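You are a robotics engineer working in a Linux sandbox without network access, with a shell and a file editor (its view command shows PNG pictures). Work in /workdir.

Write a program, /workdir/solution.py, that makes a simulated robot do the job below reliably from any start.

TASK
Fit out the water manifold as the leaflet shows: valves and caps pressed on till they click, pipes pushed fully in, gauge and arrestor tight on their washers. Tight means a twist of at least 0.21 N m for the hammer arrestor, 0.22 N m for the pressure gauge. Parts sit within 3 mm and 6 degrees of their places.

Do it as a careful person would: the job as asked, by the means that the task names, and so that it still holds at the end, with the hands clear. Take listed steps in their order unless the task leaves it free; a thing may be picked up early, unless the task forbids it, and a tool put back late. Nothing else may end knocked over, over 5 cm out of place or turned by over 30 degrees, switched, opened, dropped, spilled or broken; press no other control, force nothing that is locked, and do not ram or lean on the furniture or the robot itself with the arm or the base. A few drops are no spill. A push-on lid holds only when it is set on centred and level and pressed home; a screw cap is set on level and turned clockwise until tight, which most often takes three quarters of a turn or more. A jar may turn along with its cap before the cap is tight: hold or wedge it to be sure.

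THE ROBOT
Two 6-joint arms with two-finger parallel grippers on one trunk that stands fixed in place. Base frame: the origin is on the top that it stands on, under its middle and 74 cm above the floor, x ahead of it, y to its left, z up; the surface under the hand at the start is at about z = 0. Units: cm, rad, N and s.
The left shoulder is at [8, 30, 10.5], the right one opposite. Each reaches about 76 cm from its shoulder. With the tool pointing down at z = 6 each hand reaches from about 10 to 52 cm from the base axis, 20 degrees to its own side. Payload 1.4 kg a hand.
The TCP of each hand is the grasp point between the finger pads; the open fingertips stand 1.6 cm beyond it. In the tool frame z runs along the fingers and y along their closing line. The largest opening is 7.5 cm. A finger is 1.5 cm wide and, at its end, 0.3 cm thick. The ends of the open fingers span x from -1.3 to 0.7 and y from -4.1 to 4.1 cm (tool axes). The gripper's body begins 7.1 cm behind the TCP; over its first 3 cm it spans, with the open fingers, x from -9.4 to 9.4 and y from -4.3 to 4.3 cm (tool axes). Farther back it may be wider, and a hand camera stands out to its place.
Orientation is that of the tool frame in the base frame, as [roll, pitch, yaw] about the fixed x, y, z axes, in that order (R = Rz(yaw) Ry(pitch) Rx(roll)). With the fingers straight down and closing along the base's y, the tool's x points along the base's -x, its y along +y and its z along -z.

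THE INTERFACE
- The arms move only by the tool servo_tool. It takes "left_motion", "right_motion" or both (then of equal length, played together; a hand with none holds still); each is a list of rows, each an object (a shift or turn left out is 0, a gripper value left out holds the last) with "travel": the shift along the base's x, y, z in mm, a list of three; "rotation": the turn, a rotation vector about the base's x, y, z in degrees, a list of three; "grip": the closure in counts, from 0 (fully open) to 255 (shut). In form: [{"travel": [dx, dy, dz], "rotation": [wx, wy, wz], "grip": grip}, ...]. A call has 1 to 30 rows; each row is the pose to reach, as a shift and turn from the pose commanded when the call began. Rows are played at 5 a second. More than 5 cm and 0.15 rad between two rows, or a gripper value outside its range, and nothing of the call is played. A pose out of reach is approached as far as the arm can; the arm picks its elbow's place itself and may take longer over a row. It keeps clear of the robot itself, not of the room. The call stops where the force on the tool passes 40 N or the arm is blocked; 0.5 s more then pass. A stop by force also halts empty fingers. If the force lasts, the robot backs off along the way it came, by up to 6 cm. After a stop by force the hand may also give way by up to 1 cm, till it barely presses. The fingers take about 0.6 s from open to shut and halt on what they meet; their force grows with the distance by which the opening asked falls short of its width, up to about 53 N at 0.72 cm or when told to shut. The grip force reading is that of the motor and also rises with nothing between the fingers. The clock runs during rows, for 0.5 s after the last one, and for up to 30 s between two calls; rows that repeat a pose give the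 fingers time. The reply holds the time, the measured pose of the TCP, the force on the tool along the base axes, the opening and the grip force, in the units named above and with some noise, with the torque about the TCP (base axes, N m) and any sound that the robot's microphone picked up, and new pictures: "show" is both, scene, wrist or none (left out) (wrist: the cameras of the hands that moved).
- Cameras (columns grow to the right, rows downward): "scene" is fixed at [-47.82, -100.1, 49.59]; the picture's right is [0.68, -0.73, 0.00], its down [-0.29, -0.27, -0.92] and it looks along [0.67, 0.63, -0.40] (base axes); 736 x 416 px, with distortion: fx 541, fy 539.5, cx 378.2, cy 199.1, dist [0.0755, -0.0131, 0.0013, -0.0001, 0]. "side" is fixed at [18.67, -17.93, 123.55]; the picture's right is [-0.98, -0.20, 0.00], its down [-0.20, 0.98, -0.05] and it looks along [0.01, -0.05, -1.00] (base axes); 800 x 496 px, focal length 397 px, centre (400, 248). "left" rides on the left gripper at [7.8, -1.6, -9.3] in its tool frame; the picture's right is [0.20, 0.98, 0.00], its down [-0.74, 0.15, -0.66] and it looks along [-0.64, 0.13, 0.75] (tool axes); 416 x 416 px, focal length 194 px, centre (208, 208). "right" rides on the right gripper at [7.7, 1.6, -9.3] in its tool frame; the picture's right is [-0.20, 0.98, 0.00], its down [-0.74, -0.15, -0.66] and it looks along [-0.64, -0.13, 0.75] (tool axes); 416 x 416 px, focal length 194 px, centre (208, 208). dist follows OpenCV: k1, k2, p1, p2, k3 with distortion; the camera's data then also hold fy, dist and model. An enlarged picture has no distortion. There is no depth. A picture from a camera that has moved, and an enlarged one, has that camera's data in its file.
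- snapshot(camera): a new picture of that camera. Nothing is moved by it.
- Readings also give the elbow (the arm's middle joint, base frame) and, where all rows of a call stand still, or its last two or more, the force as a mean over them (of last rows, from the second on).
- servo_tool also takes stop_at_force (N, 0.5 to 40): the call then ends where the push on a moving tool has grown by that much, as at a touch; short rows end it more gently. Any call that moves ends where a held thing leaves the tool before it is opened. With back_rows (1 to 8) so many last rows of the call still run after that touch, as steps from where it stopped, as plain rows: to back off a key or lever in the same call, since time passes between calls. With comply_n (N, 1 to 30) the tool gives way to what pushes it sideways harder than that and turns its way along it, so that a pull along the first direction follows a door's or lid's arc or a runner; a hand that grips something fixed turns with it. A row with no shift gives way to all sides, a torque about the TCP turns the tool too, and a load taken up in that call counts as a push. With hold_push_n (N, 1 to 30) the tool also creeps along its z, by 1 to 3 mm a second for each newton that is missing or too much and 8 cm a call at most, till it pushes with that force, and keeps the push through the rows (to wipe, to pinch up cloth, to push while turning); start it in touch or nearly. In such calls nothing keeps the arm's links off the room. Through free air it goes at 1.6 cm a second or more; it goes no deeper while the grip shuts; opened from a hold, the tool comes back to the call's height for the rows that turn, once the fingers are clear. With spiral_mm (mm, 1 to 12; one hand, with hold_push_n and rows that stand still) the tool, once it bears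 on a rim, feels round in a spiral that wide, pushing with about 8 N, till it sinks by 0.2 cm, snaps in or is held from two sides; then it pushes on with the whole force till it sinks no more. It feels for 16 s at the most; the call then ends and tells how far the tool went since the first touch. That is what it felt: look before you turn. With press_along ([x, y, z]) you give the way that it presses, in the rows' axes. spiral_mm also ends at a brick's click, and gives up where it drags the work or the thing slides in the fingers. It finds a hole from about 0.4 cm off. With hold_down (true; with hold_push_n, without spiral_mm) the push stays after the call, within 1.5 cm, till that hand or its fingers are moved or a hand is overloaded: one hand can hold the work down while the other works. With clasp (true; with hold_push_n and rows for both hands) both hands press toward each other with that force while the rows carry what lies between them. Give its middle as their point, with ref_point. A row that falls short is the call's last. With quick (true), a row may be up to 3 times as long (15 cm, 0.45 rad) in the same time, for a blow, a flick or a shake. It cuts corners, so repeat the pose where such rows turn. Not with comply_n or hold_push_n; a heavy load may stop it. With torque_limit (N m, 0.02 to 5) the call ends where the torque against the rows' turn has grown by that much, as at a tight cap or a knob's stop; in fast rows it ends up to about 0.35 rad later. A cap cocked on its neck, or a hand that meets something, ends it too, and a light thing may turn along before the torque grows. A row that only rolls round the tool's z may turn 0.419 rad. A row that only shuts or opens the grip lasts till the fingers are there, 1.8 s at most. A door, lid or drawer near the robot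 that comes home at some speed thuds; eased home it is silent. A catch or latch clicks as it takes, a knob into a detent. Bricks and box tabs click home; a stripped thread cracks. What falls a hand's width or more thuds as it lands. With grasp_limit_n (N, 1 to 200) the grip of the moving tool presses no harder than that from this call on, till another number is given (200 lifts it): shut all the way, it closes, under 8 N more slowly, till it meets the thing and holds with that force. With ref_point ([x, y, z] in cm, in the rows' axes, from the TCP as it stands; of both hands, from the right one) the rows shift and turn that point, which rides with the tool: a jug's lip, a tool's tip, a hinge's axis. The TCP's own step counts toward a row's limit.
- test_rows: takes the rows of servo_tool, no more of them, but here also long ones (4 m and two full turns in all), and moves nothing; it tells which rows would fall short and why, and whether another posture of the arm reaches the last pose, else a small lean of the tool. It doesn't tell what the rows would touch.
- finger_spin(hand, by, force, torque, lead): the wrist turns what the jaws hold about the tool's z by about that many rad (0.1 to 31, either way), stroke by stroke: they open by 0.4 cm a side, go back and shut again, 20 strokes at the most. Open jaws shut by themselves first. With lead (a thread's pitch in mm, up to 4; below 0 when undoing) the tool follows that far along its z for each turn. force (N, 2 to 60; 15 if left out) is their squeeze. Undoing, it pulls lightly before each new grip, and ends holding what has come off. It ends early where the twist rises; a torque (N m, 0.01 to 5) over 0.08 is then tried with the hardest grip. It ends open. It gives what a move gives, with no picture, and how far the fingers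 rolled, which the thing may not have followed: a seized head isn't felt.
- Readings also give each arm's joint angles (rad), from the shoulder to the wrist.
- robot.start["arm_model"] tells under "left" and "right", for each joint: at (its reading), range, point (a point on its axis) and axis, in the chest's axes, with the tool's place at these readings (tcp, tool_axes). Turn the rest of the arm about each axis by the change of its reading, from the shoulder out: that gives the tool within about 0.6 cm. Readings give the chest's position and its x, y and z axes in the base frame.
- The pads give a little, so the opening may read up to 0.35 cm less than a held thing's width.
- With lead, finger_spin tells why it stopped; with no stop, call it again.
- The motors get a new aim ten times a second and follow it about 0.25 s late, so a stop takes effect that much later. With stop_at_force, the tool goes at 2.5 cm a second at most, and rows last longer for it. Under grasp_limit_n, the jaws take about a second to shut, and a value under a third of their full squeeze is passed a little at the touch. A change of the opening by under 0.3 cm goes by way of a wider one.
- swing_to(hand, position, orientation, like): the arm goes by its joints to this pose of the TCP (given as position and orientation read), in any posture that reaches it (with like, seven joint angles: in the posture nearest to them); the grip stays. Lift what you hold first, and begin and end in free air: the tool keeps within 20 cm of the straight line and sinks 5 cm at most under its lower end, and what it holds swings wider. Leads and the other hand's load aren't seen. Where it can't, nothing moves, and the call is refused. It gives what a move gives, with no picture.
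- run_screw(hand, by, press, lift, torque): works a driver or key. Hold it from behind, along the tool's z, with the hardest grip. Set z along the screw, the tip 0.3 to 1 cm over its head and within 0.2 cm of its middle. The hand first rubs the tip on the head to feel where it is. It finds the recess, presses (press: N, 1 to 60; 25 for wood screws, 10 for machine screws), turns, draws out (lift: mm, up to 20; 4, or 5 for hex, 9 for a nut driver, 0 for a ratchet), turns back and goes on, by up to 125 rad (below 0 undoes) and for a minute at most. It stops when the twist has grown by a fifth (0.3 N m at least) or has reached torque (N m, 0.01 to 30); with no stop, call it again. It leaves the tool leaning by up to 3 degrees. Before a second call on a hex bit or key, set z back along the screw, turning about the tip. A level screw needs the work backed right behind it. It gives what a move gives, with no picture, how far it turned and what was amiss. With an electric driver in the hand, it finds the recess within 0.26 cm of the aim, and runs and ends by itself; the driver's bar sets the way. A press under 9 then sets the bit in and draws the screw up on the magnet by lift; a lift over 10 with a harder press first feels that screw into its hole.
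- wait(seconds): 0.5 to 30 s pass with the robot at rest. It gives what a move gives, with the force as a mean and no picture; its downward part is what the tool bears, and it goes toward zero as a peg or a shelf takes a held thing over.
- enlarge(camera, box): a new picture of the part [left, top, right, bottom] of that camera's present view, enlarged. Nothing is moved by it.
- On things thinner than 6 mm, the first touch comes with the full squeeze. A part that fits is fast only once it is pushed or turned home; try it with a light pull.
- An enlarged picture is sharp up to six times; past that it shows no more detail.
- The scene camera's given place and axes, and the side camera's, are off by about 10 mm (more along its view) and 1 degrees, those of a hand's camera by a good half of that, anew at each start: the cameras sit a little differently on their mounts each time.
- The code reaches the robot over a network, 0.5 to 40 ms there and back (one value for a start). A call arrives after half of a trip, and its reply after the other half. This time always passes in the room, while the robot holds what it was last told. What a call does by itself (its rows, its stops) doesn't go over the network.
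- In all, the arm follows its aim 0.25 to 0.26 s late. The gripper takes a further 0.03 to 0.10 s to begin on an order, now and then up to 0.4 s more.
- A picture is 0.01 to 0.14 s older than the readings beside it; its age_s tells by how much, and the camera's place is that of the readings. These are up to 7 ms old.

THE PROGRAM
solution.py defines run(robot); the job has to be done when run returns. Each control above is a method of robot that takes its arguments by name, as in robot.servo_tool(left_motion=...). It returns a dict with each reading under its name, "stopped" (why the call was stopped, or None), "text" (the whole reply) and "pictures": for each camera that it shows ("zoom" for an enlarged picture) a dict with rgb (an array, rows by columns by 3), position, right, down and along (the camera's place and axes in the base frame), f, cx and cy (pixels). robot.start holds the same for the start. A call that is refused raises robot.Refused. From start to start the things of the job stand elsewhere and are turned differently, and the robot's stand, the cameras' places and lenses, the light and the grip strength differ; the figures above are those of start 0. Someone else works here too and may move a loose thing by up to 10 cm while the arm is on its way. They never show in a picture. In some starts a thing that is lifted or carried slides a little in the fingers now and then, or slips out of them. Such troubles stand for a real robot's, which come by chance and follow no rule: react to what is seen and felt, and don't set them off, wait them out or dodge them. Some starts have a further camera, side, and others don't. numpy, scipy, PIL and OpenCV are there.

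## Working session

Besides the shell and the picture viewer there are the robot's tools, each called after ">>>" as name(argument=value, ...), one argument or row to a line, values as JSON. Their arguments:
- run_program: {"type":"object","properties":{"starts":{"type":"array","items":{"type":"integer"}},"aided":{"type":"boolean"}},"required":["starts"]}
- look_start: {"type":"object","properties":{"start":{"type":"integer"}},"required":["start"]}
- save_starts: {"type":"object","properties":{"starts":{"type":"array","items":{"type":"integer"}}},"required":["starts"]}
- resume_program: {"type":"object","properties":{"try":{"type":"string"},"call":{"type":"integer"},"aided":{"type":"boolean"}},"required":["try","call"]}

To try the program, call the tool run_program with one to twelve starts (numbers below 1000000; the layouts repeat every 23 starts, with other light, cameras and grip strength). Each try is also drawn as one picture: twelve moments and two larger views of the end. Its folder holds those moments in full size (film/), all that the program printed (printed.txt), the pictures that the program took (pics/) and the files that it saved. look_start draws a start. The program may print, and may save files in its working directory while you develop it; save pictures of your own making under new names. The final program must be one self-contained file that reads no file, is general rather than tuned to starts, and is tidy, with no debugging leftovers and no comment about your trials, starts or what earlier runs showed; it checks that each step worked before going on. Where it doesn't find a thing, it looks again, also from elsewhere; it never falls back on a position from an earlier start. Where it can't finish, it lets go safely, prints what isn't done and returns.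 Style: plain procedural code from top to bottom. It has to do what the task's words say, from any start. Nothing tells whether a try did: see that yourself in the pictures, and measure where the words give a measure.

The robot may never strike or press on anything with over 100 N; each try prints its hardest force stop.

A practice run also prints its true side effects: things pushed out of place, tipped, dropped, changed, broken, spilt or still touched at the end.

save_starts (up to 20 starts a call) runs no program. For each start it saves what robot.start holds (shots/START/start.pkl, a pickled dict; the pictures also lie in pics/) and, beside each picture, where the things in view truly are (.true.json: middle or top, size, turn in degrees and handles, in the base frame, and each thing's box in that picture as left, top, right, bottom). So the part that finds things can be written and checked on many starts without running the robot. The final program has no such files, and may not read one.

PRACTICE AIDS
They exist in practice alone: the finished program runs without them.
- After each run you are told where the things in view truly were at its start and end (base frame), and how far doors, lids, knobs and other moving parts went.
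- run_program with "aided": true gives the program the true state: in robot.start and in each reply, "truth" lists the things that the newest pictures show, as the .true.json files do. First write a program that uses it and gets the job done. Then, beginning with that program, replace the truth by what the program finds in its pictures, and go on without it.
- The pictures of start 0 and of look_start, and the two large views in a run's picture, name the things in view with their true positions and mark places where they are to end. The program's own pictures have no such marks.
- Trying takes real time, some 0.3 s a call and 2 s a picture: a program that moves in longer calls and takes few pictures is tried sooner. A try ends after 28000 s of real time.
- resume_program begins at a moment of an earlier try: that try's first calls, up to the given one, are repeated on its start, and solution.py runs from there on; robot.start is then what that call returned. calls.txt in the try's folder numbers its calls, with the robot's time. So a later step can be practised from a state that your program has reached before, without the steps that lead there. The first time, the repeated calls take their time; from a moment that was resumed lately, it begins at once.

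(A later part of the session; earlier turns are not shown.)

```bash
cd /workdir; cat src/68_*.py src/75_*.py src/78_*.py
```

```text
# ---------------------------------------------------------------- recognising the parts

KINDS = {"white": ["gauge"], "copper": ["arrestor"], "green": ["washer"], "red": ["pipe", "handle"],
         "blue": ["pipe", "handle"], "brass": ["valve"], "black": ["cap", "gauge"]}
# The turns in which a part comes to rest on a level top.
LIES = {"washer": [SAME], "arrestor": [SAME, *ROUND @ turn(Y, QUARTER)],
        "gauge": [*FLIP, *ROUND @ turn(Y, 1.15), *ROUND @ turn(Y, QUARTER)], "cap": [SAME, *ROUND[:12] @ turn(Y, QUARTER)],
        "valve": [*ROUND, *ROUND @ turn(Y, QUARTER), *ROUND @ turn(Y, -QUARTER)],
        "pipe": ROUND[:12] @ turn(Y, QUARTER), "handle": ROUND[:12]}
ANYHOW = np.array([nudge(SAME, np.r_[spin, 0, 0, 0]) for spin in Rotation.random(400, 0).as_rotvec()])
ON_A_TOP = np.array([0.002, 0.002, 0.3, 1.0, 1.0, 0.4])
TUMBLED = np.array([0.3, 0.3, 0.3, 1.5, 1.5, 2.0])
CLOSELY = (16, 10, 6, 4, 3, 3)


def middle(part):
    return apply(part["pose"], SHAPES[part["kind"]]["middle"])


def span(part):
    return 2 * SHAPES[part["kind"]]["size"] + 5


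def heights(part):
    return apply(part["pose"], SHAPES[part["kind"]]["points"])[:, Z]


def standing_in(job, view, *but):
    """The parts that may show in a view."""
    return [part for part in job["parts"] if all(part is not other for other in but)
            and abs(pixels(view, apply(inv(view["eye"]), middle(part))) - len(view["rgb"]) / 2).max() < 400]


def forget(job, part):
    job["parts"] = [other for other in job["parts"] if other is not part]


def unspun(kind, pose, like):
    """Of the poses in which a part looks the same, the one most like the given pose."""
    pose = nearest(pose @ ALIKE[kind], like)
    relative = inv(pose) @ like
    spin = np.arctan2(relative[1, 0] - relative[0, 1], relative[0, 0] + relative[1, 1])
    return pose @ turn(Z, spin * (len(ALIKE[kind]) > 2))


def paints_about(job, arm, view, part):
    """The paints in a view with the other things left out, except those behind the part's expected place."""
    things, points = around(job, arm, part), apply(part["pose"], SHAPES[part["kind"]]["edges"][:40, :3])
    before = [thing for thing in things if hidden_by(thing, view["eye"][:3, 3], points, 0).mean() > 0.2]
    return np.where(silhouette(view, [part]) == UNSEEN, paints(view, things), paints(view, before))


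def merit(painted, drawn):
    """What each pixel is worth as a sign of the paint that is drawn there."""
    return np.select([(painted == UNSEEN) | (drawn == UNSEEN) | (drawn == CODE["wood"]), painted == drawn,
                      painted == CODE["wood"]], [0.0, 1.0, -1.0], -0.3).astype(np.float32)


def colour_match(view, painted, part):
    """How well a part's colours agree with the picture (-1 to 1), the share of it in sight, and its pixels."""
    drawn = silhouette(view, [part])
    worth = merit(painted, drawn)
    spots = pixels(view, apply(inv(view["eye"]) @ part["pose"], SHAPES[part["kind"]]["edges"][:60, :3]))
    framed = ((spots > 0) & (spots < len(drawn))).all(1).mean()
    seen = np.count_nonzero(worth)
    return worth.sum() / (seen + 1), framed * seen / (np.count_nonzero(merit(drawn, drawn)) + 1), worth.sum()


def place_by_colour(view, painted, part):
    """Shift a part on its level to where its colours best match the picture. Gives how well they do."""
    small = dict(view, rgb=painted[2::4, 2::4], f=view["f"] / 4, centre=(view["centre"] - 2) / 4)
    drawn = silhouette(small, [part])
    left, top, wide, high = cv2.boundingRect(np.uint8(drawn != UNSEEN))
    if not wide:
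        return 0.0
    local = apply(inv(view["eye"]), middle(part))
    reach = int(min(4 * small["f"] / max(local[Z], 1), 40))
    window = np.pad(small["rgb"], reach, constant_values=UNSEEN)[top:top + high + 2 * reach, left:left + wide + 2 * reach]
    drawn = drawn[top:top + high, left:left + wide]
    totals = sum(cv2.matchTemplate(merit(window, code), np.float32(drawn == code), cv2.TM_CCORR)
                 for code in set(drawn.flat) - {UNSEEN})
    _, best, _, shift = cv2.minMaxLoc(totals)
    target = on_level(small, pixels(small, local) + shift - reach, middle(part)[Z])
    part["pose"] = at(*target - middle(part)) @ part["pose"]
    return best


def recognise(job, arm, view, point, paint, tumbled=False):
    """The part that a patch of paint near a point belongs to, or None."""
    painted = paints(view, around(job, arm))
    screens = hand_in(view) + [MANIFOLD] + standing_in(job, view)
    on_plate = (abs(point[:2]) < SHAPES["manifold"]["high"][:2]).all()
    levels = [1.5] if on_plate else {"green": [0, 1.5], "red": [0, 1], "blue": [0, 1]}.get(paint, [0])[:2 - bool(tumbled)]
    guesses = [{"kind": kind, "colour": paint if paint in ("red", "blue") else "", "fitted": False,
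                "spread": TUMBLED if tumbled else ON_A_TOP,
                "pose": resting(kind, at(*point) @ lie @ at(*-SHAPES[kind]["middle"]), level)}
               for kind in KINDS[paint] for level in levels for lie in (ANYHOW if tumbled else LIES[kind])]
    totals = np.array([place_by_colour(view, painted, guess) for guess in guesses])
    found = []
    for part in (guesses[k] for k in np.argsort(-totals)[:12 if tumbled else 8] if totals[k] > 0.7 * totals.max() > 20):
        pose, score, _ = fit([(view, part["kind"], SAME, screens)], part["pose"], part["spread"], CLOSELY,
                             middle(part), 250)
        part["pose"] = unspun(part["kind"], pose, part["pose"])
        agreement, share, total = colour_match(view, painted, part)
        if score > max(0.33, 0.75 - 0.6 * share) and agreement > 0.35 and share > 0.4:
            found.append((score + total / (16 * totals.max()), part))
        log("    guess", view["id"], paint, part["kind"], score, agreement, share, total / 16, part["pose"][:3, 3], part["pose"][:3, Z], part["pose"][:2, X]) if not found or found[-1][1] is part and found[-1][0] == max(f[0] for f in found) else 0  #D
    return max(found, key=lambda pair: pair[0])[1] if found else None


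def look_round(job, arm, target=None, tumbled=None):
    """Bring the list of parts up to date with what the camera sees from where it is."""
    view = photograph(arm)
    take_fix(arm, view, standing_in(job, view))
    for part in job["parts"]:
        if not part["fitted"] and part is not target and norm(middle(part) - view["eye"][:3, 3]) < 45:
            agreement, share, _ = colour_match(view, paints_about(job, arm, view, part), part)
            if share > 0.7 and agreement < -0.1:
                log(" gone", part["kind"], part["pose"][:3, 3], view["id"], agreement)  #D
                forget(job, part)
    for paint in (paint for paint, kinds in KINDS.items() if tumbled in kinds or not tumbled):
        tried = []
        while points := [point for point in patches(view, paints(view, around(job, arm)), paint)
                         if norm(point - view["eye"][:3, 3]) < (35 if target or tumbled else 75)
                         and all(norm(point - other) > 2 for other in tried)][:6 - len(tried)]:
            tried.append(points[0])
            close = photograph(arm, points[0], 17)
            part = recognise(job, arm, close, points[0], paint, tumbled)
            mark("rec%04d" % close["id"], (dict(job, arms=[dict(a, reply=0, fixes=[]) for a in job["arms"]]), arm["name"], points[0], paint))  #D
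            if part:
                log(" found", part["colour"], part["kind"], part["pose"][:3, 3], close["id"])  #D
                mark("fit%04d" % close["id"], (close["eye"], part["kind"], part["pose"]))  #D
                job["parts"].append(part)
            else:
                job["hints"].append((paint, points[0]))


# ---------------------------------------------------------------- finding the manifold and the leaflet

ALONG = np.arange(-25, 25.1)
MANIFOLD_PROBES = np.array(probe_grid("white", [-3.5], ALONG[abs(abs(ALONG) - 12.8) > 4.6], 1.53)
                           + probe_grid("copper", [0], ALONG[abs(abs(ALONG) - 11) < 9], 3.6)
                           + probe_grid("red", [-4, -3], range(9, 18), 1.53)
                           + probe_grid("blue", [-4, -3], range(-17, -8), 1.53))


def find_manifold(arm, view):
    """Seek the manifold by its labels in one view, and calibrate the arm by it. Tells whether it showed."""
    painted, eye = paints(view, []), view["eye"][:3, 3]
    guesses, fits = [SAME], [(None, 0.35, None)]
    for end, paint in ((1, "red"), (-1, "blue")):
        for label in patches(view, painted, paint):
            poses = np.vstack([at(*eye + far * (label - eye)) @ all_round(Z, 120) @ at(3.5, -end * along, -1.5)
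                               for far in np.arange(0.85, 1.16, 0.05) for along in (9.8, 12.8, 15.8)])
            alike = likeness(view, poses, MANIFOLD_PROBES)
            guesses += [poses[k] for k in np.argsort(-alike)[:2] if alike[k] > 8]
    for guess in guesses:
        points = outline(view, "manifold", guess, hand_in(view), 600)[0]
        if len(points) > 450:
            found = fit([(view, "manifold", SAME, hand_in(view))], guess, np.repeat([0.08, 2], 3),
                        (20, 16, 12, 8, 8, 5, 3), points.mean(0), 300)
            if likeness(view, found[0][None], MANIFOLD_PROBES)[0] > 0:
                fits.append(found)
    pose = best_of(fits)[0]
    if pose is None:
        return False
    view["eye"] = inv(pose) @ view["eye"]
    if not arm["fixes"]:
        stand = inv(pose) @ arm["stand"]
        arm["stand"] = at(*stand[:2, 3]) @ turn(Z, np.arctan2(stand[Y, X], stand[X, X]))
    return take_fix(arm, view, [])


def find_leaflet(views):
    """The leaflet on its stand behind the manifold, or None."""
    across = np.linspace(-20.3, 20.3, 9)
    probes = np.array([(*apply(LEAFLET_SLANT, (0, y, z)), CODE["white"]) for y in across for z in (0.8, 4, 10, 18)]
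                      + probe_grid("wood", [-1], across, 0) + probe_grid("wood", [0, 2, 4], [-22.5, 22.5], 0))
    spots = np.array([at(x, y) for x in np.arange(8, 45, 1.5) for y in range(-50, 51, 2)])
    poses = (spots[:, None] @ turn(Z, np.radians(np.arange(-40, 41, 5)))).reshape(-1, 4, 4)
    rough = poses[np.argmax(sum(likeness(view, poses, probes) for view in views))]
    pose, score, _ = fit([(view, "leaflet", SAME, hand_in(view)) for view in views], rough,
                         [0.001, 0.001, 0.1, 2, 2, 0.01], (12, 8, 6, 6), most=100)
    log("leaflet", score, pose[:2, 3], np.degrees(np.arctan2(pose[1, 0], pose[0, 0])))  #D
    return {"kind": "leaflet", "pose": pose} if score > 0.3 else None


def get_bearings(job):
    """Calibrate both arms on the manifold and find what stands in their way. Tells whether that worked."""
    views = []
    for arm in job["arms"]:
        follow(arm, [craned(arm, 0), tucked(arm, 0)])
        if not any(follow(arm, [tucked(arm, swing)]) and find_fingers(arm) for swing in (0, -0.6, 0.6, -1.2)):
            return False
    for arm in job["arms"]:
        own = []
        for posture in [craned(arm, swing) for swing in (-0.4, 0.2, 0.8, 1.4)] + [tucked(arm, 1.4 - 0.7 * k) for k in range(4)]:
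            follow(arm, [posture])
            own.append(photograph(arm))
        follow(arm, [parked(arm)])
        arm["table"] = np.median([tones(view)[:150] for view in own[1:-1]], axis=(0, 1, 2))
        for seeking in (True, False):
            for view in own:
                view.update(table=arm["table"], eye=tool_at(arm, view["joints"], view["way"]) @ arm["camera"])
                if seeking:
                    find_manifold(arm, view)
        views += own if arm["fixes"] else []
    job["arms"].sort(key=lambda arm: -len(arm["fixes"]))
    first, second = job["arms"]
    leaflet = views and find_leaflet(views)
    if not leaflet:
        return False
    second.update(stand=footing(first) @ inv(first["foot"]) @ second["foot"],
                  trim=np.zeros(len(TRIM_SPREAD)), fixes=[])
    # The arms keep in front of the leaflet's top edge, or within the room that they have already passed through.
    passed = np.vstack([arm_balls(arm, np.linspace(parked(arm), tucked(arm, 1.4), 9), 7.5) for arm in job["arms"]])
    limit = max(leaflet["pose"][X, 3] + 15, (passed[:, X] + passed[:, 3]).max() + 2.2)
    job["fixtures"] += [leaflet, {"kind": "backdrop", "pose": at(limit)}]
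    log("limit", limit)  #D
    for arm in (second, first):
        for y, heading, distance in ((14, 0, 34), (-14, 0, 34), (-12, 1.5, 26), (-15, -1.5, 26), (12, -1.5, 26), (15, 1.5, 26)):
            y = np.clip(y, arm["stand"][Y, 3] - 50, arm["stand"][Y, 3] + 50)
            if face(job, arm, (0, y, 4), distance, 0.5, heading):
                find_manifold(arm, photograph(arm))
    return all(len(arm["fixes"]) > 1 for arm in job["arms"])


def loose(job, kind, colour):
    return [part for part in job["parts"] if (part["kind"], part["colour"], part["fitted"]) == (kind, colour, False)]


def all_known(job, wanted):
    return all(len(loose(job, *name)) >= wanted.count(name) for name in wanted)


def sweep(job, wanted, offset=0.0):
    """Look over the table with one arm after the other till all the wanted parts are known."""
    for arm in job["arms"]:
        swings = np.array([1.5, 0.75, 0, -0.75, -1.5]) + offset
        for posture in [craned(arm, swing) for swing in swings] + [tucked(arm, swing) for swing in swings[::-1]]:
            if all_known(job, wanted):
                return
            if free_room(job, arm, posture) > 1 and travel(job, arm, posture):
                look_round(job, arm)


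# ---------------------------------------------------------------- picking up and setting down

IN_HAND = np.array([0.03, 0.15, 0.06, 0.35, 0.06, 0.35])


def check_place(job, arm, part):
    """Look closely at a part and correct its pose. Tells whether it is there."""
    view = photograph(arm, middle(part), span(part))
    painted = paints_about(job, arm, view, part)
    sights = [(view, part["kind"], SAME, hand_in(view) + [MANIFOLD] + standing_in(job, view, part))]
    shifted = dict(part)
    place_by_colour(view, painted, shifted)
    pose, score, _ = best_of(fit(sights, guess["pose"], part["spread"], CLOSELY, middle(guess))
                             for guess in (part, shifted))
    pose = unspun(part["kind"], pose, part["pose"])
    agreement = colour_match(view, painted, dict(part, pose=pose))[0]
    log(" check_place", part["kind"], view["id"], score, agreement, gap(part["pose"], pose) * ([57.3] * 3 + [1] * 3), pose[:3, 3])  #D
    mark("fit%04d" % view["id"], (view["eye"], part["kind"], pose))  #D
    if score < 0.22 or agreement < 0:
        return False
    part["pose"] = pose
    return True


def holding(arm):
    return arm["load"] is not None and arm["width"] > 0.25


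def check_hold(job, arm):
    """Measure how the part sits between the fingers, where it may have slid. Tells whether it is there."""
    if not holding(arm):
        log("LOST")  #D
        return False
    part, tool = arm["load"], tool_now(arm)
    part["pose"] = tool @ part["held"]
    view = photograph(arm, middle(part), span(part))
    others = [dict(thing, pose=inv(tool) @ thing["pose"]) for thing in [MANIFOLD] + standing_in(job, view, part)]
    view["eye"] = arm["camera"]
    sights, pivot = [(view, part["kind"], SAME, hand_in(view) + others)], np.zeros(3)
    held, score, _ = best_of(fit(sights, part["gripped"], IN_HAND / 3.5, CLOSELY[skip:], pivot) for skip in (0, 2))
    fits = [fit(sights, part["held"], IN_HAND, CLOSELY, pivot)]
    if max(score, fits[0][1]) < 0.42:
        fits += [fit(sights, at(x, 0, z) @ turn(Y, swing) @ part["held"], IN_HAND, CLOSELY, pivot, 250)
                 for x, z, swing in itertools.product((-0.5, 0, 0.5), (-0.4, 0.6), (-0.3, 0, 0.3))]
    if arm["width"] < 1:
        fits += [fit(sights, part["held"] @ turn(Z, spin), IN_HAND.clip(0.1), CLOSELY, pivot, 250)
                 for spin in np.linspace(-0.8, 0.8, 7)]
    slid, better, _ = best_of(fits)
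    first = score  #D
    if better > 1.25 * score:
        held, score = slid, better
        part["gripped"] = unspun(part["kind"], slid, part["held"])
    held = unspun(part["kind"], held, part["held"])
    log(" check_hold", part["kind"], view["id"], first, better, "SLID" if score == better else "", gap(part["held"], held) * ([57.3] * 3 + [1] * 3), held[:3, 3], arm["width"])  #D
    mark("fit%04d" % view["id"], (view["eye"], part["kind"], held))  #D
    mark("hold%04d" % view["id"], (dict(part), others))  #D
    if score < 0.2:
        return False
    part["held"], part["pose"] = held, tool @ held
    return True


def drawn_off(part, tool, spare):
    """The tool drawn back from a part till its TCP is about that far clear of it."""
    return at(*way_out(tool) * max(heights(part).max() + spare - tool[Z, 3], 1)) @ tool


def close_in(job, arm, part, grasp, short):
    """Lower the open fingers round a part, to that much short of a grasp, till the picture shows it between them."""
    lead, allowed = np.zeros(3), np.array([0.25, 0.3, 0.2 if np.ptp(heights(part)) < 2 or arm["width"] < 3 else 0.35])
    short = short * way_out(part["pose"] @ grasp)
    for attempt in range(4):
        tool = at(*lead + short) @ part["pose"] @ grasp
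        if attempt:
            slide(arm, drawn_off(part, tool_now(arm), 2.5))
        path = line(arm, drawn_off(part, tool, 1.8), tool)
        if not (len(path) and follow(arm, path, 0.3, False) and check_place(job, arm, part)):
            return False
        miss = gap(part["pose"] @ grasp, tool_now(arm))[3:] - short
        log(" close_in", miss @ tool_now(arm)[:3, :3], arm["force"])  #D
        if (abs(miss @ tool_now(arm)[:3, :3]) < allowed * (1 + attempt / 3)).all():
            return True
        lead = (lead - 0.7 * miss).clip(-0.5, 0.5) * (norm(miss) < 1)
    return False


def let_go(arm):
    """Take the strain off the arm, open the fingers and lift them clear of the part."""
    part = arm["load"]
    part["pose"], arm["load"] = tool_now(arm) @ part["held"], None
    relax(arm)
    set_jaws(arm, arm["width"] + SPARE)
    slide(arm, drawn_off(part, tool_now(arm), 3.2))


def set_down(job, arm, place):
    """Stand the held part on the table. Tells whether it came down on it; if not, the hand keeps it."""
    part = arm["load"]
    if not (travel(job, arm, eased(arm, at(z=3) @ place @ inv(part["held"]))) and check_hold(job, arm)):
        return False
    tool = place @ inv(part["held"])
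    slide(arm, at(z=0.3) @ tool, 0.25, False)
    press(arm, at(z=-0.15) @ tool, tool[:3, 3], -1.5 * UP)
    log("DOWN", place[:3, 3], gap(tool, tool_now(arm)))  #D
    if tool_now(arm)[Z, 3] > tool[Z, 3] + 0.6:
        slide(arm, at(z=3) @ tool)
        return False
    let_go(arm)
    part.update(pose=place, spread=ON_A_TOP)
    return True


def put_aside(job, arm):
    """Get rid of a part that cannot be fitted as it is held, as gently as the room allows."""
    part = arm["load"]
    kind = part["kind"]
    log("ASIDE")  #D
    if holding(arm):
        lies = sorted(LIES[kind], key=lambda lie: -((lie @ ALIKE[kind])[:, Z, :3] @ part["pose"][Z, :3]).max())
        lie = max(lies[0] @ ALIKE[kind], key=lambda pose: pose[Z, :3] @ part["pose"][Z, :3])
        places = np.array([resting(kind, spot @ yaw @ lie) for spot in free_spots(job, part) for yaw in ROUND])
        joints = joints_for(arm, at(z=1) @ places @ inv(part["held"]))
        handy = (k for k in np.argsort(-leeway(joints)) if leeway(joints[k]) > 0 and free_room(job, arm, joints[k]) > 0.7)
        if any(set_down(job, arm, places[k]) for k in itertools.islice(handy, 2)):
            return
    if holding(arm):
        spot = min(free_spots(job, part), key=lambda spot: abs(norm(gap(arm["stand"], spot)[3:]) - 30))
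        tools = spot @ at(z=10) @ ROUND @ turn(Y, np.pi)
        joints = joints_for(arm, tools)
        travel(job, arm, joints[np.argmax(leeway(joints))])
        part["pose"] = tool_now(arm) @ part["held"]
        slide(arm, at(z=0.3 - min(heights(part).min(), tool_now(arm)[Z, 3] - 1.6)) @ tool_now(arm), 0.25, False)
    let_go(arm)


def take_hold(job, part, move):
    """Shut the fingers on a part where it lies. Tells whether they have it."""
    arm, grasp = move["arm"], move["pose"]
    part["pose"], tool = move["start"], move["start"] @ grasp
    if not travel(job, arm, eased(arm, drawn_off(part, tool, 3.2))):
        return False
    set_jaws(arm, 7.5)
    look_round(job, arm, part)
    if not check_place(job, arm, part):
        forget(job, part)
        look_round(job, arm)
        return False
    joints = joints_for(arm, part["pose"] @ grasp)
    if (norm(gap(tool, part["pose"] @ grasp) * [4, 4, 4, 1, 1, 1]) > 1.5 or leeway(joints) < -0.03
            or crowding(job, part, part["pose"], move, [joints], 0.4) == np.inf):
        return False
    set_jaws(arm, move["width"] + SPARE)
    flanked = part["kind"] == "pipe" or move["width"] < 1
    shallow = flanked or move["depth"] > 1.2
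    if not close_in(job, arm, part, grasp, 0.45 * shallow):
        slide(arm, drawn_off(part, tool_now(arm), 3.2))
        return False
    if flanked:
        # Narrowed fingers come down on top of a rack's ribs or a valve's nut, and so cannot pinch them.
        set_jaws(arm, move["width"] + 0.3)
    if shallow:
        press(arm, at(z=-0.2) @ part["pose"] @ grasp, tool_now(arm)[:3, 3], -1.5 * UP)
        log(" touch", gap(part["pose"] @ grasp, tool_now(arm))[3:], arm["force"])  #D
    held = inv(tool_now(arm)) @ part["pose"]
    set_jaws(arm, 0)
    part["held"] = part["gripped"] = at(y=-(held @ grasp)[Y, 3]) @ held
    arm["load"] = part
    log(" shut", arm["width"])  #D
    if abs(arm["width"] + 0.1 - move["width"]) > 0.4:
        let_go(arm)
    return holding(arm)


def lift(job, arm):
    """Raise the part that was just gripped. Tells whether it came along; if not, it is left where it lay."""
    tool = tool_now(arm)
    if slide(arm, at(z=3.5) @ tool) and check_hold(job, arm):
        return True
    if holding(arm):
        slide(arm, tool, 0.3, False)
    let_go(arm)
    return False
```

```bash
cd /workdir; cat src/80_*.py src/90_*.py
```

```text
# ---------------------------------------------------------------- fitting a part

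# For each kind: its seat on the manifold or on a valve, how deep it goes on, and the pushes to try (N).
FITS = {"washer": (at(z=BOSS_SEAT), 1.73, [0.5, 1]), "arrestor": (at(z=6.6), 0.58, []), "gauge": (at(z=6.6), 0.58, []),
        "cap": (at(z=STUB_SEAT), 2.18, range(8, 25, 4)), "pipe": (OUTLET @ at(z=5.95), 2.36, range(2, 11, 2)),
        "valve": (at(z=STUB_SEAT) @ turn(Z, -QUARTER), 2.18, range(8, 25, 4)),
        "handle": (at(z=5.63), 1.14, range(3, 13, 3))}
CLICKING, THREADED = ("cap", "valve"), ("arrestor", "gauge")
TIGHT_LEVEL, THREAD_DROP, TIGHT_TWIST = 5.9, 0.18 / (2 * np.pi), 0.4
# Where to feel for an opening that the part misses although the two look lined up.
FEELERS = 0.2 * np.array([(0, 0), (0, 0), (1, 0), (0, 1), (0, -1), (-1, 0), (1.4, 1.4), (1.4, -1.4), (-1.4, 0)])


def tip_of(part):
    return np.array([0.0, 0.0, SHAPES[part["kind"]]["low"][Z]])


def offset(part, pose, goal):
    """Where a part's tip is from its place, in the goal's axes."""
    return apply(inv(goal) @ pose, tip_of(part)) - tip_of(part)


def started(part, goal):
    """Whether a part is some way on its place."""
    off = offset(part, part["pose"], goal)
    return off[Z] < FITS[part["kind"]][1] - 0.28 and norm(off[:2]) < 0.3


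def sight_up(job, arm, goal, free=False):
    """Look at the held part and its place together. Gives the goal as the arm reckons it; None without the part."""
    if not check_hold(job, arm):
        return None
    part = arm["load"]
    tip = apply(part["pose"], tip_of(part))
    view = photograph(arm, tip, 22)
    take_fix(arm, view, standing_in(job, view), free)
    part["pose"] = tool_now(arm) @ part["held"]
    aim = at(*apply(tool_now(arm) @ inv(tool_in(view)), tip) - tip) @ goal
    log(" SIGHT", part["kind"], offset(part, part["pose"], aim), np.degrees(gap(aim, part["pose"])[:3]), "drift", aim[:3, 3] - goal[:3, 3], arm["force"])  #D
    return aim


def push(arm, aim, force):
    """Press the held part on along the way to its place. Gives how far it went."""
    part = arm["load"]
    out = offset(part, tool_now(arm) @ part["held"], aim)[Z]
    ahead = aim @ at(z=max(out - 0.6, -0.2))
    if out > -0.9 and holding(arm):
        press(arm, ahead @ inv(part["held"]), apply(ahead, tip_of(part)), -force * aim[:3, Z])
    log("  push", force, offset(part, tool_now(arm) @ part["held"], aim), np.degrees(gap(aim, tool_now(arm) @ part["held"])[:3]), arm["force"])  #D
    return out - offset(part, tool_now(arm) @ part["held"], aim)[Z]


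def enter(job, arm, goal):
    """Start the held part onto its place. Gives the goal as the arm reckons it, or None if it would not go."""
    part = arm["load"]
    depth, lead, misses = FITS[part["kind"]][1], np.zeros(2), 0
    if not travel(job, arm, eased(arm, at(z=1.8) @ goal @ at(z=depth + 0.7) @ inv(part["held"]))):
        return None
    aim = sight_up(job, arm, goal, True)
    for _ in range(12):
        if aim is None or misses == len(FEELERS):
            break
        back, rim, inside = (aim @ at(*lead + FEELERS[misses], depth + out) @ inv(part["held"])
                             for out in (0.7, 0.3, -0.3 if part["kind"] == "pipe" else -0.9))
        if leeway(joints_for(arm, np.array([rim, inside]))).min() < -0.04:
            break
        out = offset(part, part["pose"], aim)[Z]
        drawn_back = eased(arm, at(*goal[:3, Z] * max(depth + 0.5 - out, 0)) @ tool_now(arm))
        follow(arm, [drawn_back, run_up(arm, at(z=1) @ back, rim, apply(part["held"], tip_of(part)))], 0.4)
        if not follow(arm, [eased(arm, rim), eased(arm, inside)], 0.15, False):
            break
        if part["kind"] == "pipe":
            push(arm, aim @ at(*lead + FEELERS[misses]), 3)
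        aim = sight_up(job, arm, goal)
        if aim is not None:
            if started(part, aim):
                return aim
            miss = offset(part, part["pose"], aim)[:2] - FEELERS[misses]
            lead = (lead - 0.6 * miss).clip(-0.4, 0.4)
            misses += norm(miss) < 0.15
    slide(arm, at(z=1) @ at(*2 * goal[:3, Z]) @ tool_now(arm))
    return None


def push_home(job, arm, goal, aim):
    """Press the started part on, harder and rocking it where it sticks. Tells whether it went home."""
    part = arm["load"]
    for effort, rocking in ((1.0, 0.0), (1.2, 1.5), (1.4, 2.5)):
        for force, aside in zip(FITS[part["kind"]][2], rocking * FEELERS[1:]):
            while "snap" not in arm["heard"] and push(arm, aim @ at(*aside), effort * force) > 0.2:
                pass
        relax(arm)
        aim = sight_up(job, arm, goal)
        if aim is None:
            break
        out = offset(part, part["pose"], aim)[Z]
        if "snap" in arm["heard"] or (part["kind"] not in CLICKING and out < (0.9 if part["kind"] == "washer" else 0.2)):
            return True
    return "snap" in arm["heard"]


def twist_on(arm, drag):
    """Turn the held part on in small steps while the twist keeps rising. Tells whether it got tight."""
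    for step in range(7):
        aim = solve(nudge(chain(arm["aim"])[-1], np.array([0, 0, -0.06, 0, 0, 0])))
        if leeway(aim) < -0.02 or not play(arm, [aim] * 3):
            break
        log("  twist", arm["twist"], drag, arm["joints"])  #D
        if not 0.05 * (step - 1) < arm["twist"] - drag < TIGHT_TWIST:
            break
    return arm["twist"] - drag >= TIGHT_TWIST


def screw_down(job, arm, aim, fresh):
    """Turn the held part clockwise, stroke by stroke and slowly toward the end. Tells whether it got tight."""
    part = arm["load"]
    grasp, angles, things = inv(aim) @ tool_now(arm), np.arange(40, -41, -1) * 0.1, around(job, arm)
    free = [leeway(joints) > 0.03 and elbow_room(arm, joints) > 0 and clearance(arm_balls(arm, joints, 7.5), things) > 0.2
            for joints in joints_for(arm, aim @ turn(Z, angles) @ grasp)]
    first, last = 40 - np.cumprod(free[39::-1]).sum(), 40 + np.cumprod(free[41:]).sum()
    here, turned, opening, drags = 40, 0.0, arm["width"] + 2.6, [0.1]
    for _ in range(50):
        start, easy = here, fresh and turned + angles[here] - angles[last] < 20
        tools = aim @ at(z=fresh * max(TIGHT_LEVEL - aim[Z, 3], -turned * THREAD_DROP)) @ turn(Z, angles) @ grasp
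        through = follow(arm, joints_for(arm, at(z=-0.25) @ tools[start:last + 1]), 1.0 if easy else 0.6, False,
                         torque_limit=0.45 if easy else 0.3)
        here = first + np.argmin(norm(joints_for(arm, tools[first:last + 1]) - arm["joints"], axis=1))
        turned += angles[start] - angles[here]
        log(" stroke", first, start, here, last, turned, through, arm["twist"], arm["force"], arm["width"], tool_now(arm)[Z, 3])  #D
        if through and arm["twist"] < np.median(drags) + 0.15:
            drags.append(arm["twist"])
        elif twist_on(arm, max(np.median(drags), 0)):
            return True
        if not holding(arm) or turned > 50:
            break
        if through or here > last - 4:
            set_jaws(arm, opening)
            follow(arm, joints_for(arm, tools[first:here + 1][::-1]))
            set_jaws(arm, 0)
            here = first
    return False


def in_place(job, arm, part, goal):
    """Look at a part that has been let go on its place. Tells whether it sits all the way on."""
    view = photograph(arm, apply(goal, SHAPES[part["kind"]]["middle"]), 20)
    part["pose"] = goal
    take_fix(arm, view, standing_in(job, view))
    sights = [(view, part["kind"], SAME, hand_in(view) + [MANIFOLD] + standing_in(job, view, part))]
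    axis = abs(goal[:3, Z])
    fits = [fit(sights, goal @ at(z=out), np.r_[0.01 + 0.1 * axis, 0.05 + 0.5 * axis], CLOSELY) for out in (0, 0.6, 1.2, 1.8)]
    pose, score, _ = fits[0] if fits[0][1] > best_of(fits)[1] - 0.1 else best_of(fits)
    step = gap(goal, unspun(part["kind"], pose, goal))
    home = "snap" in arm["heard"] or step[3:] @ goal[:3, Z] < (0.18 if part["kind"] == "pipe" else 0.3)
    part["pose"] = nudge(goal, step * np.r_[axis, axis * (not home)])
    agreement = colour_match(view, paints(view, []), part)[0]
    log(" IN PLACE", part["kind"], view["id"], fits[0][1], score, agreement, step * ([57.3] * 3 + [1] * 3))  #D
    mark("fit%04d" % view["id"], (view["eye"], part["kind"], pose))  #D
    return home and agreement > 0.1


def mount(job, move):
    """Fit the held part at the move's end and let go of it. Tells whether it is seen to sit there."""
    arm, goal = move["arm"], move["end"]
    part, arm["heard"] = arm["load"], ""
    threaded, aim = part["kind"] in THREADED, enter(job, arm, goal)
    if aim is None:
        job["setbacks"].append(goal @ inv(part["held"]))
        return False
    for attempt in range(3):
        if attempt and not take_hold(job, part, dict(move, start=part["pose"])):
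            break
        done = screw_down(job, arm, aim, attempt == 0) if threaded else push_home(job, arm, goal, aim)
        let_go(arm)
        seen = in_place(job, arm, part, at(z=threaded * (TIGHT_LEVEL - goal[Z, 3])) @ goal)
        if seen and (done or part["kind"] not in CLICKING + THREADED):
            return True
    return False


# ---------------------------------------------------------------- the job

# The leaflet's steps in their order: the kind of part, its colour and its place along the manifold.
VALVES = [("red", STUBS[0]), ("red", STUBS[2]), ("blue", STUBS[3]), ("blue", STUBS[4])]
STEPS = ([("washer", "", BOSS_Y), ("washer", "", -BOSS_Y), ("arrestor", "", BOSS_Y), ("gauge", "", -BOSS_Y),
          ("cap", "", STUBS[1]), ("cap", "", STUBS[5])] + [("valve", "", y) for _, y in VALVES]
         + [(kind, colour, y) for kind in ("pipe", "handle") for colour, y in VALVES])


def peer(job, wanted, point):
    """Look round a point from several sides till the wanted parts are known, however they lie."""
    arm = min(job["arms"], key=lambda each: abs(norm(each["stand"][:3, 3] - point) - 35))
    for heading in (0.0, np.pi, QUARTER):
        if not all_known(job, wanted) and face(job, arm, point * [1, 1, 0], 24, 0.35, heading):
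            look_round(job, arm)
            if not all_known(job, wanted):
                look_round(job, arm, tumbled=wanted[0][0])


def search(job, wanted, near):
    """Seek a missing part where it was last known, then all over the table, then at stray patches of its colour."""
    peer(job, wanted, near)
    job["hints"], visited = [], [near]
    sweep(job, wanted, 0.25)
    for paint, point in sorted(job["hints"], key=lambda hint: norm(hint[1] - near)):
        kind, colour = wanted[0]
        if kind in KINDS[paint] and colour in ("", paint) and min(norm(visited - point, axis=1)) > 10 > len(visited):
            visited.append(point)
            peer(job, wanted, point)


def goal_of(job, number):
    """The pose in which a step's part is to sit."""
    kind, _, y = STEPS[number]
    seat = at(y=y) @ (FITS["valve"][0] if kind in ("pipe", "handle") else SAME)
    for valve in job["parts"]:
        if valve["fitted"] and valve["kind"] == "valve" and abs(valve["pose"][Y, 3] - y) < 1:
            seat = valve["pose"]
    return seat @ FITS[kind][0]


def foreseen(job, first, last):
    """The job as it will stand once these steps are done too."""
    return dict(job, parts=job["parts"] + [{"kind": STEPS[k][0], "pose": goal_of(job, k)} for k in range(first, last)])


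def clearing_move(job, number, chosen):
    """A move that saves a later part from being boxed in by this step, if one is needed."""
    soon = foreseen(job, number, number + 1)
    for part in job["parts"]:
        turns = [k for k in range(number + 1, len(STEPS)) if STEPS[k][:2] == (part["kind"], part["colour"])]
        if turns and not part["fitted"] and part is not chosen and norm(middle(part) - middle(soon["parts"][-1])) < 20:
            goal, later = goal_of(job, turns[-1]), foreseen(job, number, turns[-1])
            if_left = total(next_move(soon, [part], goal))
            move = plan(job, part, goal, stopovers_for(later, part), later) if if_left > 14 else None
            if total(move) + 2 < if_left:
                log("CLEAR", part["kind"], middle(part), if_left, total(move))  #D
                return move
    return None


def do_step(job, number):
    """Fit one part, taking it up anew as often as it gets away. Tells whether it sits in its place."""
    kind, colour, y = STEPS[number]
    wanted = [step[:2] for step in STEPS[number:] if step[:2] == (kind, colour)]
    goal, near, searches = goal_of(job, number), np.array([-12.0, y, 0.0]), 0
    for attempt in range(20):
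        log("STEP", number, kind, colour, y)  #D
        mark("job", (job, number))  #D
        move = next_move(job, loose(job, kind, colour), goal)
        if move is None:
            searches += 1
            if searches > 2:
                break
            for part in loose(job, kind, colour):
                near = middle(part)
                forget(job, part)
            search(job, wanted + wanted[:searches - 1], near)
            continue
        if move["final"] and attempt < 10:
            move = clearing_move(job, number, move["part"]) or move
        arm, part = move["arm"], move["part"]
        known = [(part["kind"], part["colour"])] * len(loose(job, part["kind"], part["colour"]))
        log("MOVE", part["kind"], arm["name"], move["width"], move["total"], move["final"], middle(part), joints_for(arm, move["start"] @ move["pose"]))  #D
        if not (take_hold(job, part, move) and lift(job, arm)):
            job["setbacks"].append(move["start"] @ move["pose"])
        elif move["final"]:
            part["fitted"] = mount(job, move)
        elif not set_down(job, arm, move["end"]):
            job["setbacks"].append(move["end"] @ move["pose"])
        if part["fitted"]:
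            return True
        if arm["load"]:
            put_aside(job, arm)
        near = middle(part)
        if not check_place(job, arm, part):
            forget(job, part)
            search(job, known, near)
        elif kind != "washer" and started(part, goal):
            break
    return False


def new_job(robot):
    return {"arms": [new_arm(robot, "right"), new_arm(robot, "left")], "fixtures": [MANIFOLD], "parts": [],
            "setbacks": [], "hints": []}


def run(robot):
    job, done = new_job(robot), 0
    if get_bearings(job):
        sweep(job, [step[:2] for step in STEPS])
        while done < len(STEPS) and do_step(job, done):
            done += 1
        travel(job, job["arms"][0], parked(job["arms"][0]))
    if done < len(STEPS):
        print("Not fitted:", ", ".join(f"{colour} {kind}".strip() for kind, colour, _ in STEPS[done:]))
```

```bash
cd /workdir; cat dev/main.py dev/whole.py dev/devlog.py dev/ed.py dev/dry.py dev/dryall dev/build.py dev/show.py; ls runs | tail -30
```

```text
import os; os.environ['OPENBLAS_NUM_THREADS']='1'
import core,devlog,pickle,glob,shutil,time
from core import *
def final(robot):
    P=[]
    for cam,box in (('side',None),('scene',None)):
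        try: P.append(robot.snapshot(camera=cam)['pictures'][cam])
        except Exception: pass
    job=devlog.unmark(sorted(glob.glob('marks/*_job.pkl'))[-1])[0]; a=job['arms'][0]; B=a['foot']@inv(nudge(a['stand'],a['trim'][:6]))
    for cam,p in zip(('side','scene')[-len(P):],list(P)):
        for y in (-12,12):
            d=apply(B,(-2,y,8))-p['position']; z=d@p['along']; u,v=p['cx']+p['f']*(d@p['right'])/z,p['cy']+p['f']*(d@p['down'])/z; h=15*p['f']/z
            try: P.append(robot.enlarge(camera=cam,box=[int(u-h),int(v-h),int(u+h),int(v+h)])['pictures']['zoom'])
            except Exception: pass
    pickle.dump(P,open('out.pkl','wb'))
def whole(robot):
    shutil.copy('/workdir/dev/core.py','core_used.py')
    robot=devlog.Spy(robot); core.run(robot); log("END",time.process_time()); final(robot)
def part(robot,path,last=18):
    robot=devlog.Spy(robot); job,n=devlog.unmark(sorted(glob.glob('/workdir/runs/'+path))[-1],robot)
    while n<last and do_step(job,n): n+=1
    travel(job, job["arms"][0], tucked(job["arms"][0], -1.2)); log('END',n); final(robot)
def some(robot,steps):
    shutil.copy('/workdir/dev/core.py','core_used.py'); robot=devlog.Spy(robot)
    job = new_job(robot)
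    assert get_bearings(job); sweep(job, [step[:2] for step in STEPS]); bad=[]
    for n in steps:
        if len(bad)<2 and not do_step(job,n): bad.append(n); log('FAILED',n)
    travel(job, job["arms"][0], tucked(job["arms"][0], -1.2)); log('END',bad,time.process_time()); print(bad); final(robot)
def dry(job,first=0,last=18):
    out=[]
    for n,(kind,colour,y) in enumerate(STEPS[:last]):
        goal=at(y=y)@FITS[kind][0]
        for v in job['parts']:
            if v['fitted'] and v['kind']=='valve' and abs(v['pose'][1,3]-y)<1: goal=v['pose']@FITS[kind][0]
        L=loose(job,kind,colour); s=''; t=time.process_time()
        if not L: out.append('%d:MISSING'%n); job['parts'].append(dict(kind=kind,colour=colour,pose=goal,fitted=True,spread=ON_A_TOP)); continue
        part=L[0]
        for k in range(7 if n>=first else 0):
            m=next_move(job,L,goal)
            if m is None: s+='NONE'; break
            c=m['final'] and clearing_move(job,n,m['part'])
            if c: c['part']['pose']=c['end']; s+='[%s%.0f]'%(c['part']['kind'][0].upper(),c['total']); continue
            part=m['part']; part['pose']=m['end']; s+=m['arm']['name'][0]+('%.0f'%m['total'] if k==0 else '')
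            if m['final']: break
        part.update(pose=goal,fitted=True)
        if n>=first: out.append('%d:%s'%(n,s)+('(%.0fs)'%(time.process_time()-t) if time.process_time()-t>8 else '')); log('DRY',out[-1])
    return ' '.join(out)
def plans(robot):
    shutil.copy('/workdir/dev/core.py','core_used.py'); robot=devlog.Spy(robot); job=new_job(robot)
    assert get_bearings(job); sweep(job,[step[:2] for step in STEPS]); travel(job,job['arms'][0],parked(job['arms'][0]))
    mark('job',(job,0)); log('END',dry(job))
import sys
sys.path.insert(0,'/workdir/dev')
import main
def run(robot): main.whole(robot)
import faulthandler,pickle,os,time,numpy as np,cv2
np.set_printoptions(precision=2,suppress=True,linewidth=200)
cv2.setNumThreads(1)
S={'f':None,'n':0,'t':0.0,'calls':0,'on':False}
def log(*a):
    if S['on']:
        if S['f'] is None: S['f']=open('log.txt','w')
        print('%4d %6.1f'%(S['calls'],S['t']),*[round(float(x),3) if isinstance(x,(float,np.floating)) else x for x in a],file=S['f'],flush=True)
    elif S.get('echo'): print(*a)
def keep(view,arm,picture):
    view['id']=S['n']; S['n']+=1
    if S['on']:
        os.makedirs('views',exist_ok=True)
        pickle.dump(dict(view,arm=arm['name'],call=S['calls'],raw={k:v for k,v in picture.items() if k!='rgb'},truth=S.get('truth')),open('views/%04d.pkl'%view['id'],'wb'))
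def mark(name,obj):
    if S['on']:
        os.makedirs('marks',exist_ok=True)
        class P(pickle.Pickler):
            def persistent_id(s,o): return 'robot' if isinstance(o,Spy) else 'grasps' if type(o) is dict and 'washer' in o else None
        P(open('marks/%04d_%s.pkl'%(S['calls'],name),'wb')).dump((obj,S['n']))
def unmark(path,robot=None):
    class U(pickle.Unpickler):
        def persistent_load(s,i): return robot if i=='robot' else {}
    obj,S['n']=U(open(path,'rb')).load(); S['calls']=int(os.path.basename(path)[:4]); return obj
SKIP=('left_','right_','chest','time_s','right joints','left joints','stops so far')
class Spy:
    def __init__(s,robot): s.r=robot; s.start=robot.start; s.Refused=robot.Refused; S['on']=True; s.t0=time.time(); s.dog=open('stall.txt','w'); faulthandler.dump_traceback_later(S.get('stall',900),exit=True,file=s.dog)
    def __getattr__(s,k):
        def f(**kw):
            assert time.time()-s.t0<S.get('limit',4500),'dev time limit'
            faulthandler.dump_traceback_later(S.get('stall',900),exit=True,file=s.dog)
            r=getattr(s.r,k)(**kw); S['calls']+=1; S['t']=r.get('time_s',S['t'])
            if r.get('pictures'): S['truth']=r.get('truth')
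            t=[l for l in r.get('text','').split('\n') if l and not l.startswith(SKIP) and '.png' not in l]
            if t and k not in('snapshot','enlarge','test_rows'): log('   >>',k,' | '.join(t)[:400])
            return r
        return f
import glob
def F(p): return glob.glob('/workdir/src/%s*.py'%p)[0] if '/' not in str(p) else p
def sub(p,a,b):
    p=F(p); t=open(p).read(); assert t.count(a)>=1,(p,a); open(p,'w').write(t.replace(a,b))
def put(p,new):
    "replace (or append) the top-level functions given in new"
    import re
    p=F(p); t=open(p).read()
    for f in re.split(r'\n\n\n(?=def )',new.strip('\n')):
        name=re.match(r'def (\w+)',f).group(1); m=re.search(r'^def %s\(.*?\n\n\n'%name,t,re.S|re.M)
        t=t[:m.start()]+f+'\n\n\n'+t[m.end():] if m else t+f+'\n\n\n'
    open(p,'w').write(t)
def cut(p,*names):
    import re
    p=F(p); t=open(p).read()
    for name in names:
        m=re.search(r'^def %s\(.*?\n\n\n'%name,t,re.S|re.M); t=t[:m.start()]+t[m.end():]
    open(p,'w').write(t)
import sys; sys.path.insert(0,'/workdir/dev')
import main,core,devlog,glob,show
from core import *
def stub(arm,path):
    job=core._job
    return min(clearance(arm_balls(arm,path,7.5),body(job,arm),5),elbow_room(arm,path))>.3
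core.in_reach=stub
def load(s,k=0):
    if s[0]=='L':
        job=load('019_start25'); n=int(s[1:]); M,P=show.truth(n); rng=np.random.default_rng(n)
        for a in job['arms']:
            a['stand']=inv(M)@a['foot']@at(rng.uniform(-2,2)*(n>22)); a['trim']=a['trim']*0; a['trim'][9:12]=rng.normal(0,.04,3)*(n>22); a['joints']=a['aim']=parked(a)
        job['parts']=[dict(p,colour=p['colour'] if p['colour'] in('red','blue') else '',fitted=False,spread=ON_A_TOP) for p in P]
        job['fixtures'][1]['pose']=at(24); job['fixtures'][2]['pose']=at(40)
    else: job,n=devlog.unmark(sorted(glob.glob(show.rundir(s)+'/marks/*_job.pkl'))[k])
    for a in job['arms']: a['grasps']={}
    core._job=job; return job
if __name__=='__main__':
    a,b=0,18
    for s in sys.argv[1:]:
        if ':' in s: a,b=map(int,s.split(':')); continue
        print(s,main.dry(load(s),a,b).replace('2:MISSING 3:MISSING ',''),flush=True)
#!/bin/bash
# dryall FROM TO [range]
cd /workdir; python dev/dry.py $3 $(for i in $(seq $1 2 $2); do echo L$i; done) > v/d1.txt 2>&1 & python dev/dry.py $3 $(for i in $(seq $(($1+1)) 2 $2); do echo L$i; done) > v/d2.txt 2>&1; wait
sort -V v/d1.txt v/d2.txt | sed -E 's/ [0-9]+:[rl][0-9][rl]?(\([0-9]+s\))?\b//g; s/\([0-9]+s\)//g'
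import glob,sys
t=''.join(open(f).read() for f in sorted(glob.glob('/workdir/src/[0-9]*.py'))).rstrip()+'\n'
open('/workdir/dev/core.py','w').write(t)
if 'final' in sys.argv:
    open('/workdir/solution.py','w').write(''.join(l for l in t.splitlines(True) if not l.rstrip().endswith('#D')))
import sys,os,glob,pickle; sys.path.insert(0,'/workdir/dev')
os.environ['OPENBLAS_NUM_THREADS']='1'
from core import *; from vw import sheet; import devlog
def rundir(s):
    s=str(s)
    return sorted(glob.glob('/workdir/runs/'+(s if '_' in s else '*_start'+s)))[-1]
def view(d,i): return pickle.load(open(f'{d}/views/{i:04d}.pkl','rb'))
def over(v,fits,k=2):
    im=cv2.resize(v['rgb'],None,fx=k,fy=k,interpolation=cv2.INTER_CUBIC)
    for eye,kind,pose in fits:
        w=dict(v,eye=eye)
        for u in (outline(w,kind,pose,hand_in(w),500)[1]+.5)*k-.5: cv2.circle(im,tuple(int(round(x)) for x in u),1,(0,255,0),-1)
    cv2.putText(im,str(v['id']),(5,15*k),0,.5*k,(255,255,0),k)
    return im
def truth(s):
    from ex import true_parts
    w=sorted([p['pose'][:2,3] for p in true_parts(s%23,SAME) if p['kind']=='washer'],key=lambda p:-p[1])
    yaw=np.pi/4 if s%23 in (9,16,19) else 0
    c=(w[0]+w[1])/2-apply(turn(Z,yaw),(-9,-36.5,0))[:2]
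    if not yaw: c=np.round(c/5)*5
    M=at(*c)@turn(Z,yaw)
    return M,true_parts(s%23,M)
if __name__=='__main__':
    os.system("rm -f /workdir/v/a.png")
    d=rundir(sys.argv[1]); ims=[]
    for a in sys.argv[2:]:
        i=int(a.rstrip('r')); ims.append(over(view(d,i),[] if a[-1]=='r' else [devlog.unmark(f) for f in glob.glob(f'{d}/marks/*_fit{i:04d}*.pkl')]))
    c=min(4,len(ims)); sheet(ims,c,'a',.5 if c>2 else .75)
019_start12
019_start13
019_start14
019_start23
019_start24
019_start25
019_start26
019_start28
019_start29
019_start31
019_start32
019_start33
021_start25
023_start26
023_start31
023_start33
024_start26
025_start23
025_start26
025_start28
025_start32
025_start37
025_start38
025_start39
025_start41
025_start42
025_start43
025_start44
025_start45
```

```bash
cd /workdir; grep -h "out of reach" runs/025_*/log.txt | cut -c1-330 | awk 'NR%4==1' | head -12; grep -c "out of reach" runs/025_*/log.txt; cat dev/lg; cat dev/sm.py
```

```text
 980  938.6    >> servo_tool right hand out of reach, approached as far as the arm can: row 3 (row 3: joint 4 at its end (1 is at the shoulder); short by 0.5 cm and 0.017 rad)
1000  957.5    >> servo_tool right hand out of reach, approached as far as the arm can: row 2 (row 2: joint 4 at its end (1 is at the shoulder); short by 0.6 cm and 0.035 rad) | the right upper arm leant on something, up to 8 N
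1006  961.2    >> servo_tool right hand out of reach, approached as far as the arm can: row 1 (row 1: joint 4 at its end (1 is at the shoulder); short by 1.1 cm and 0.0 rad) | the right upper arm leant on something, up to 7 N
1014  965.7    >> servo_tool right hand out of reach, approached as far as the arm can: row 1 (row 1: joint 4 at its end (1 is at the shoulder); short by 1.1 cm and 0.0 rad) | the right upper arm leant on something, up to 7 N
runs/025_start23/log.txt:14
runs/025_start26/log.txt:0
runs/025_start28/log.txt:0
runs/025_start32/log.txt:1
runs/025_start37/log.txt:0
runs/025_start38/log.txt:0
runs/025_start39/log.txt:0
runs/025_start41/log.txt:0
runs/025_start42/log.txt:0
runs/025_start43/log.txt:0
runs/025_start44/log.txt:0
runs/025_start45/log.txt:0
#!/bin/bash
# lg START [from to] : short log
d=$(ls -d /workdir/runs/*_start$1 2>/dev/null | tail -1); [[ $1 == *_* ]] && d=/workdir/runs/$1
awk -v a=${2:-0} -v b=${3:-99999} '$1>=a && $1<=b' $d/log.txt | grep -Ev "${4:-guess|follow|calibrate|travel|  fix|found}" | sed -E 's/ +/ /g; s/\[ /[/g; s/ \]/]/g; s/np.float64//g; s/([0-9]\.[0-9]{3})[0-9]+/\1/g' | cut -c1-${W:-170}
import sys,re; sys.path.insert(0,'/workdir/dev')
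import glob
# one line per run: events per step. P plan, c close_in, h shut, s SIGHT, p push, ! snap, k stroke, t twist, f found, g gone, X stop, T thud, I in place
for a in sys.argv[1:]:
  for d in (sorted(glob.glob('/workdir/runs/%s_start*'%a)) if len(a)==3 and a[0]=='0' else sorted(glob.glob('/workdir/runs/'+(a if '_' in a else '*_start'+a)))[-1:]):
    o=''; on=False
    for l in open(d+'/log.txt'):
        w=l.split()
        if len(w)<3 or not w[0].isdigit(): continue
        k=w[2]
        if k=='STEP': o+=' [%s@%s]'%(w[3],w[0]); on=True
        elif k=='>>': o+='!' if 'snap' in l else 'T' if 'thud' in l else 'x' if 'torque grew' in l else '{%s}'%' '.join(w[4:])[:70]
        elif k in('END','FAILED','ERROR'): o+=' '+' '.join(w[1:])
        elif on: o+={'close_in':'c','shut':'h','SIGHT':'s','push':'p','stroke':'k','twist':'t','found':'f','gone':'g','IN':'I','DOWN':'D','ASIDE':'A','LOST':'L','CLEAR':'C'}.get(k,'')
    o=re.sub(r'([a-z])\1{2,}(?![^{]*})',lambda m:'%s%d'%(m.group(1),len(m.group(0))),o)
    print(d.split('/')[-1],o)
```

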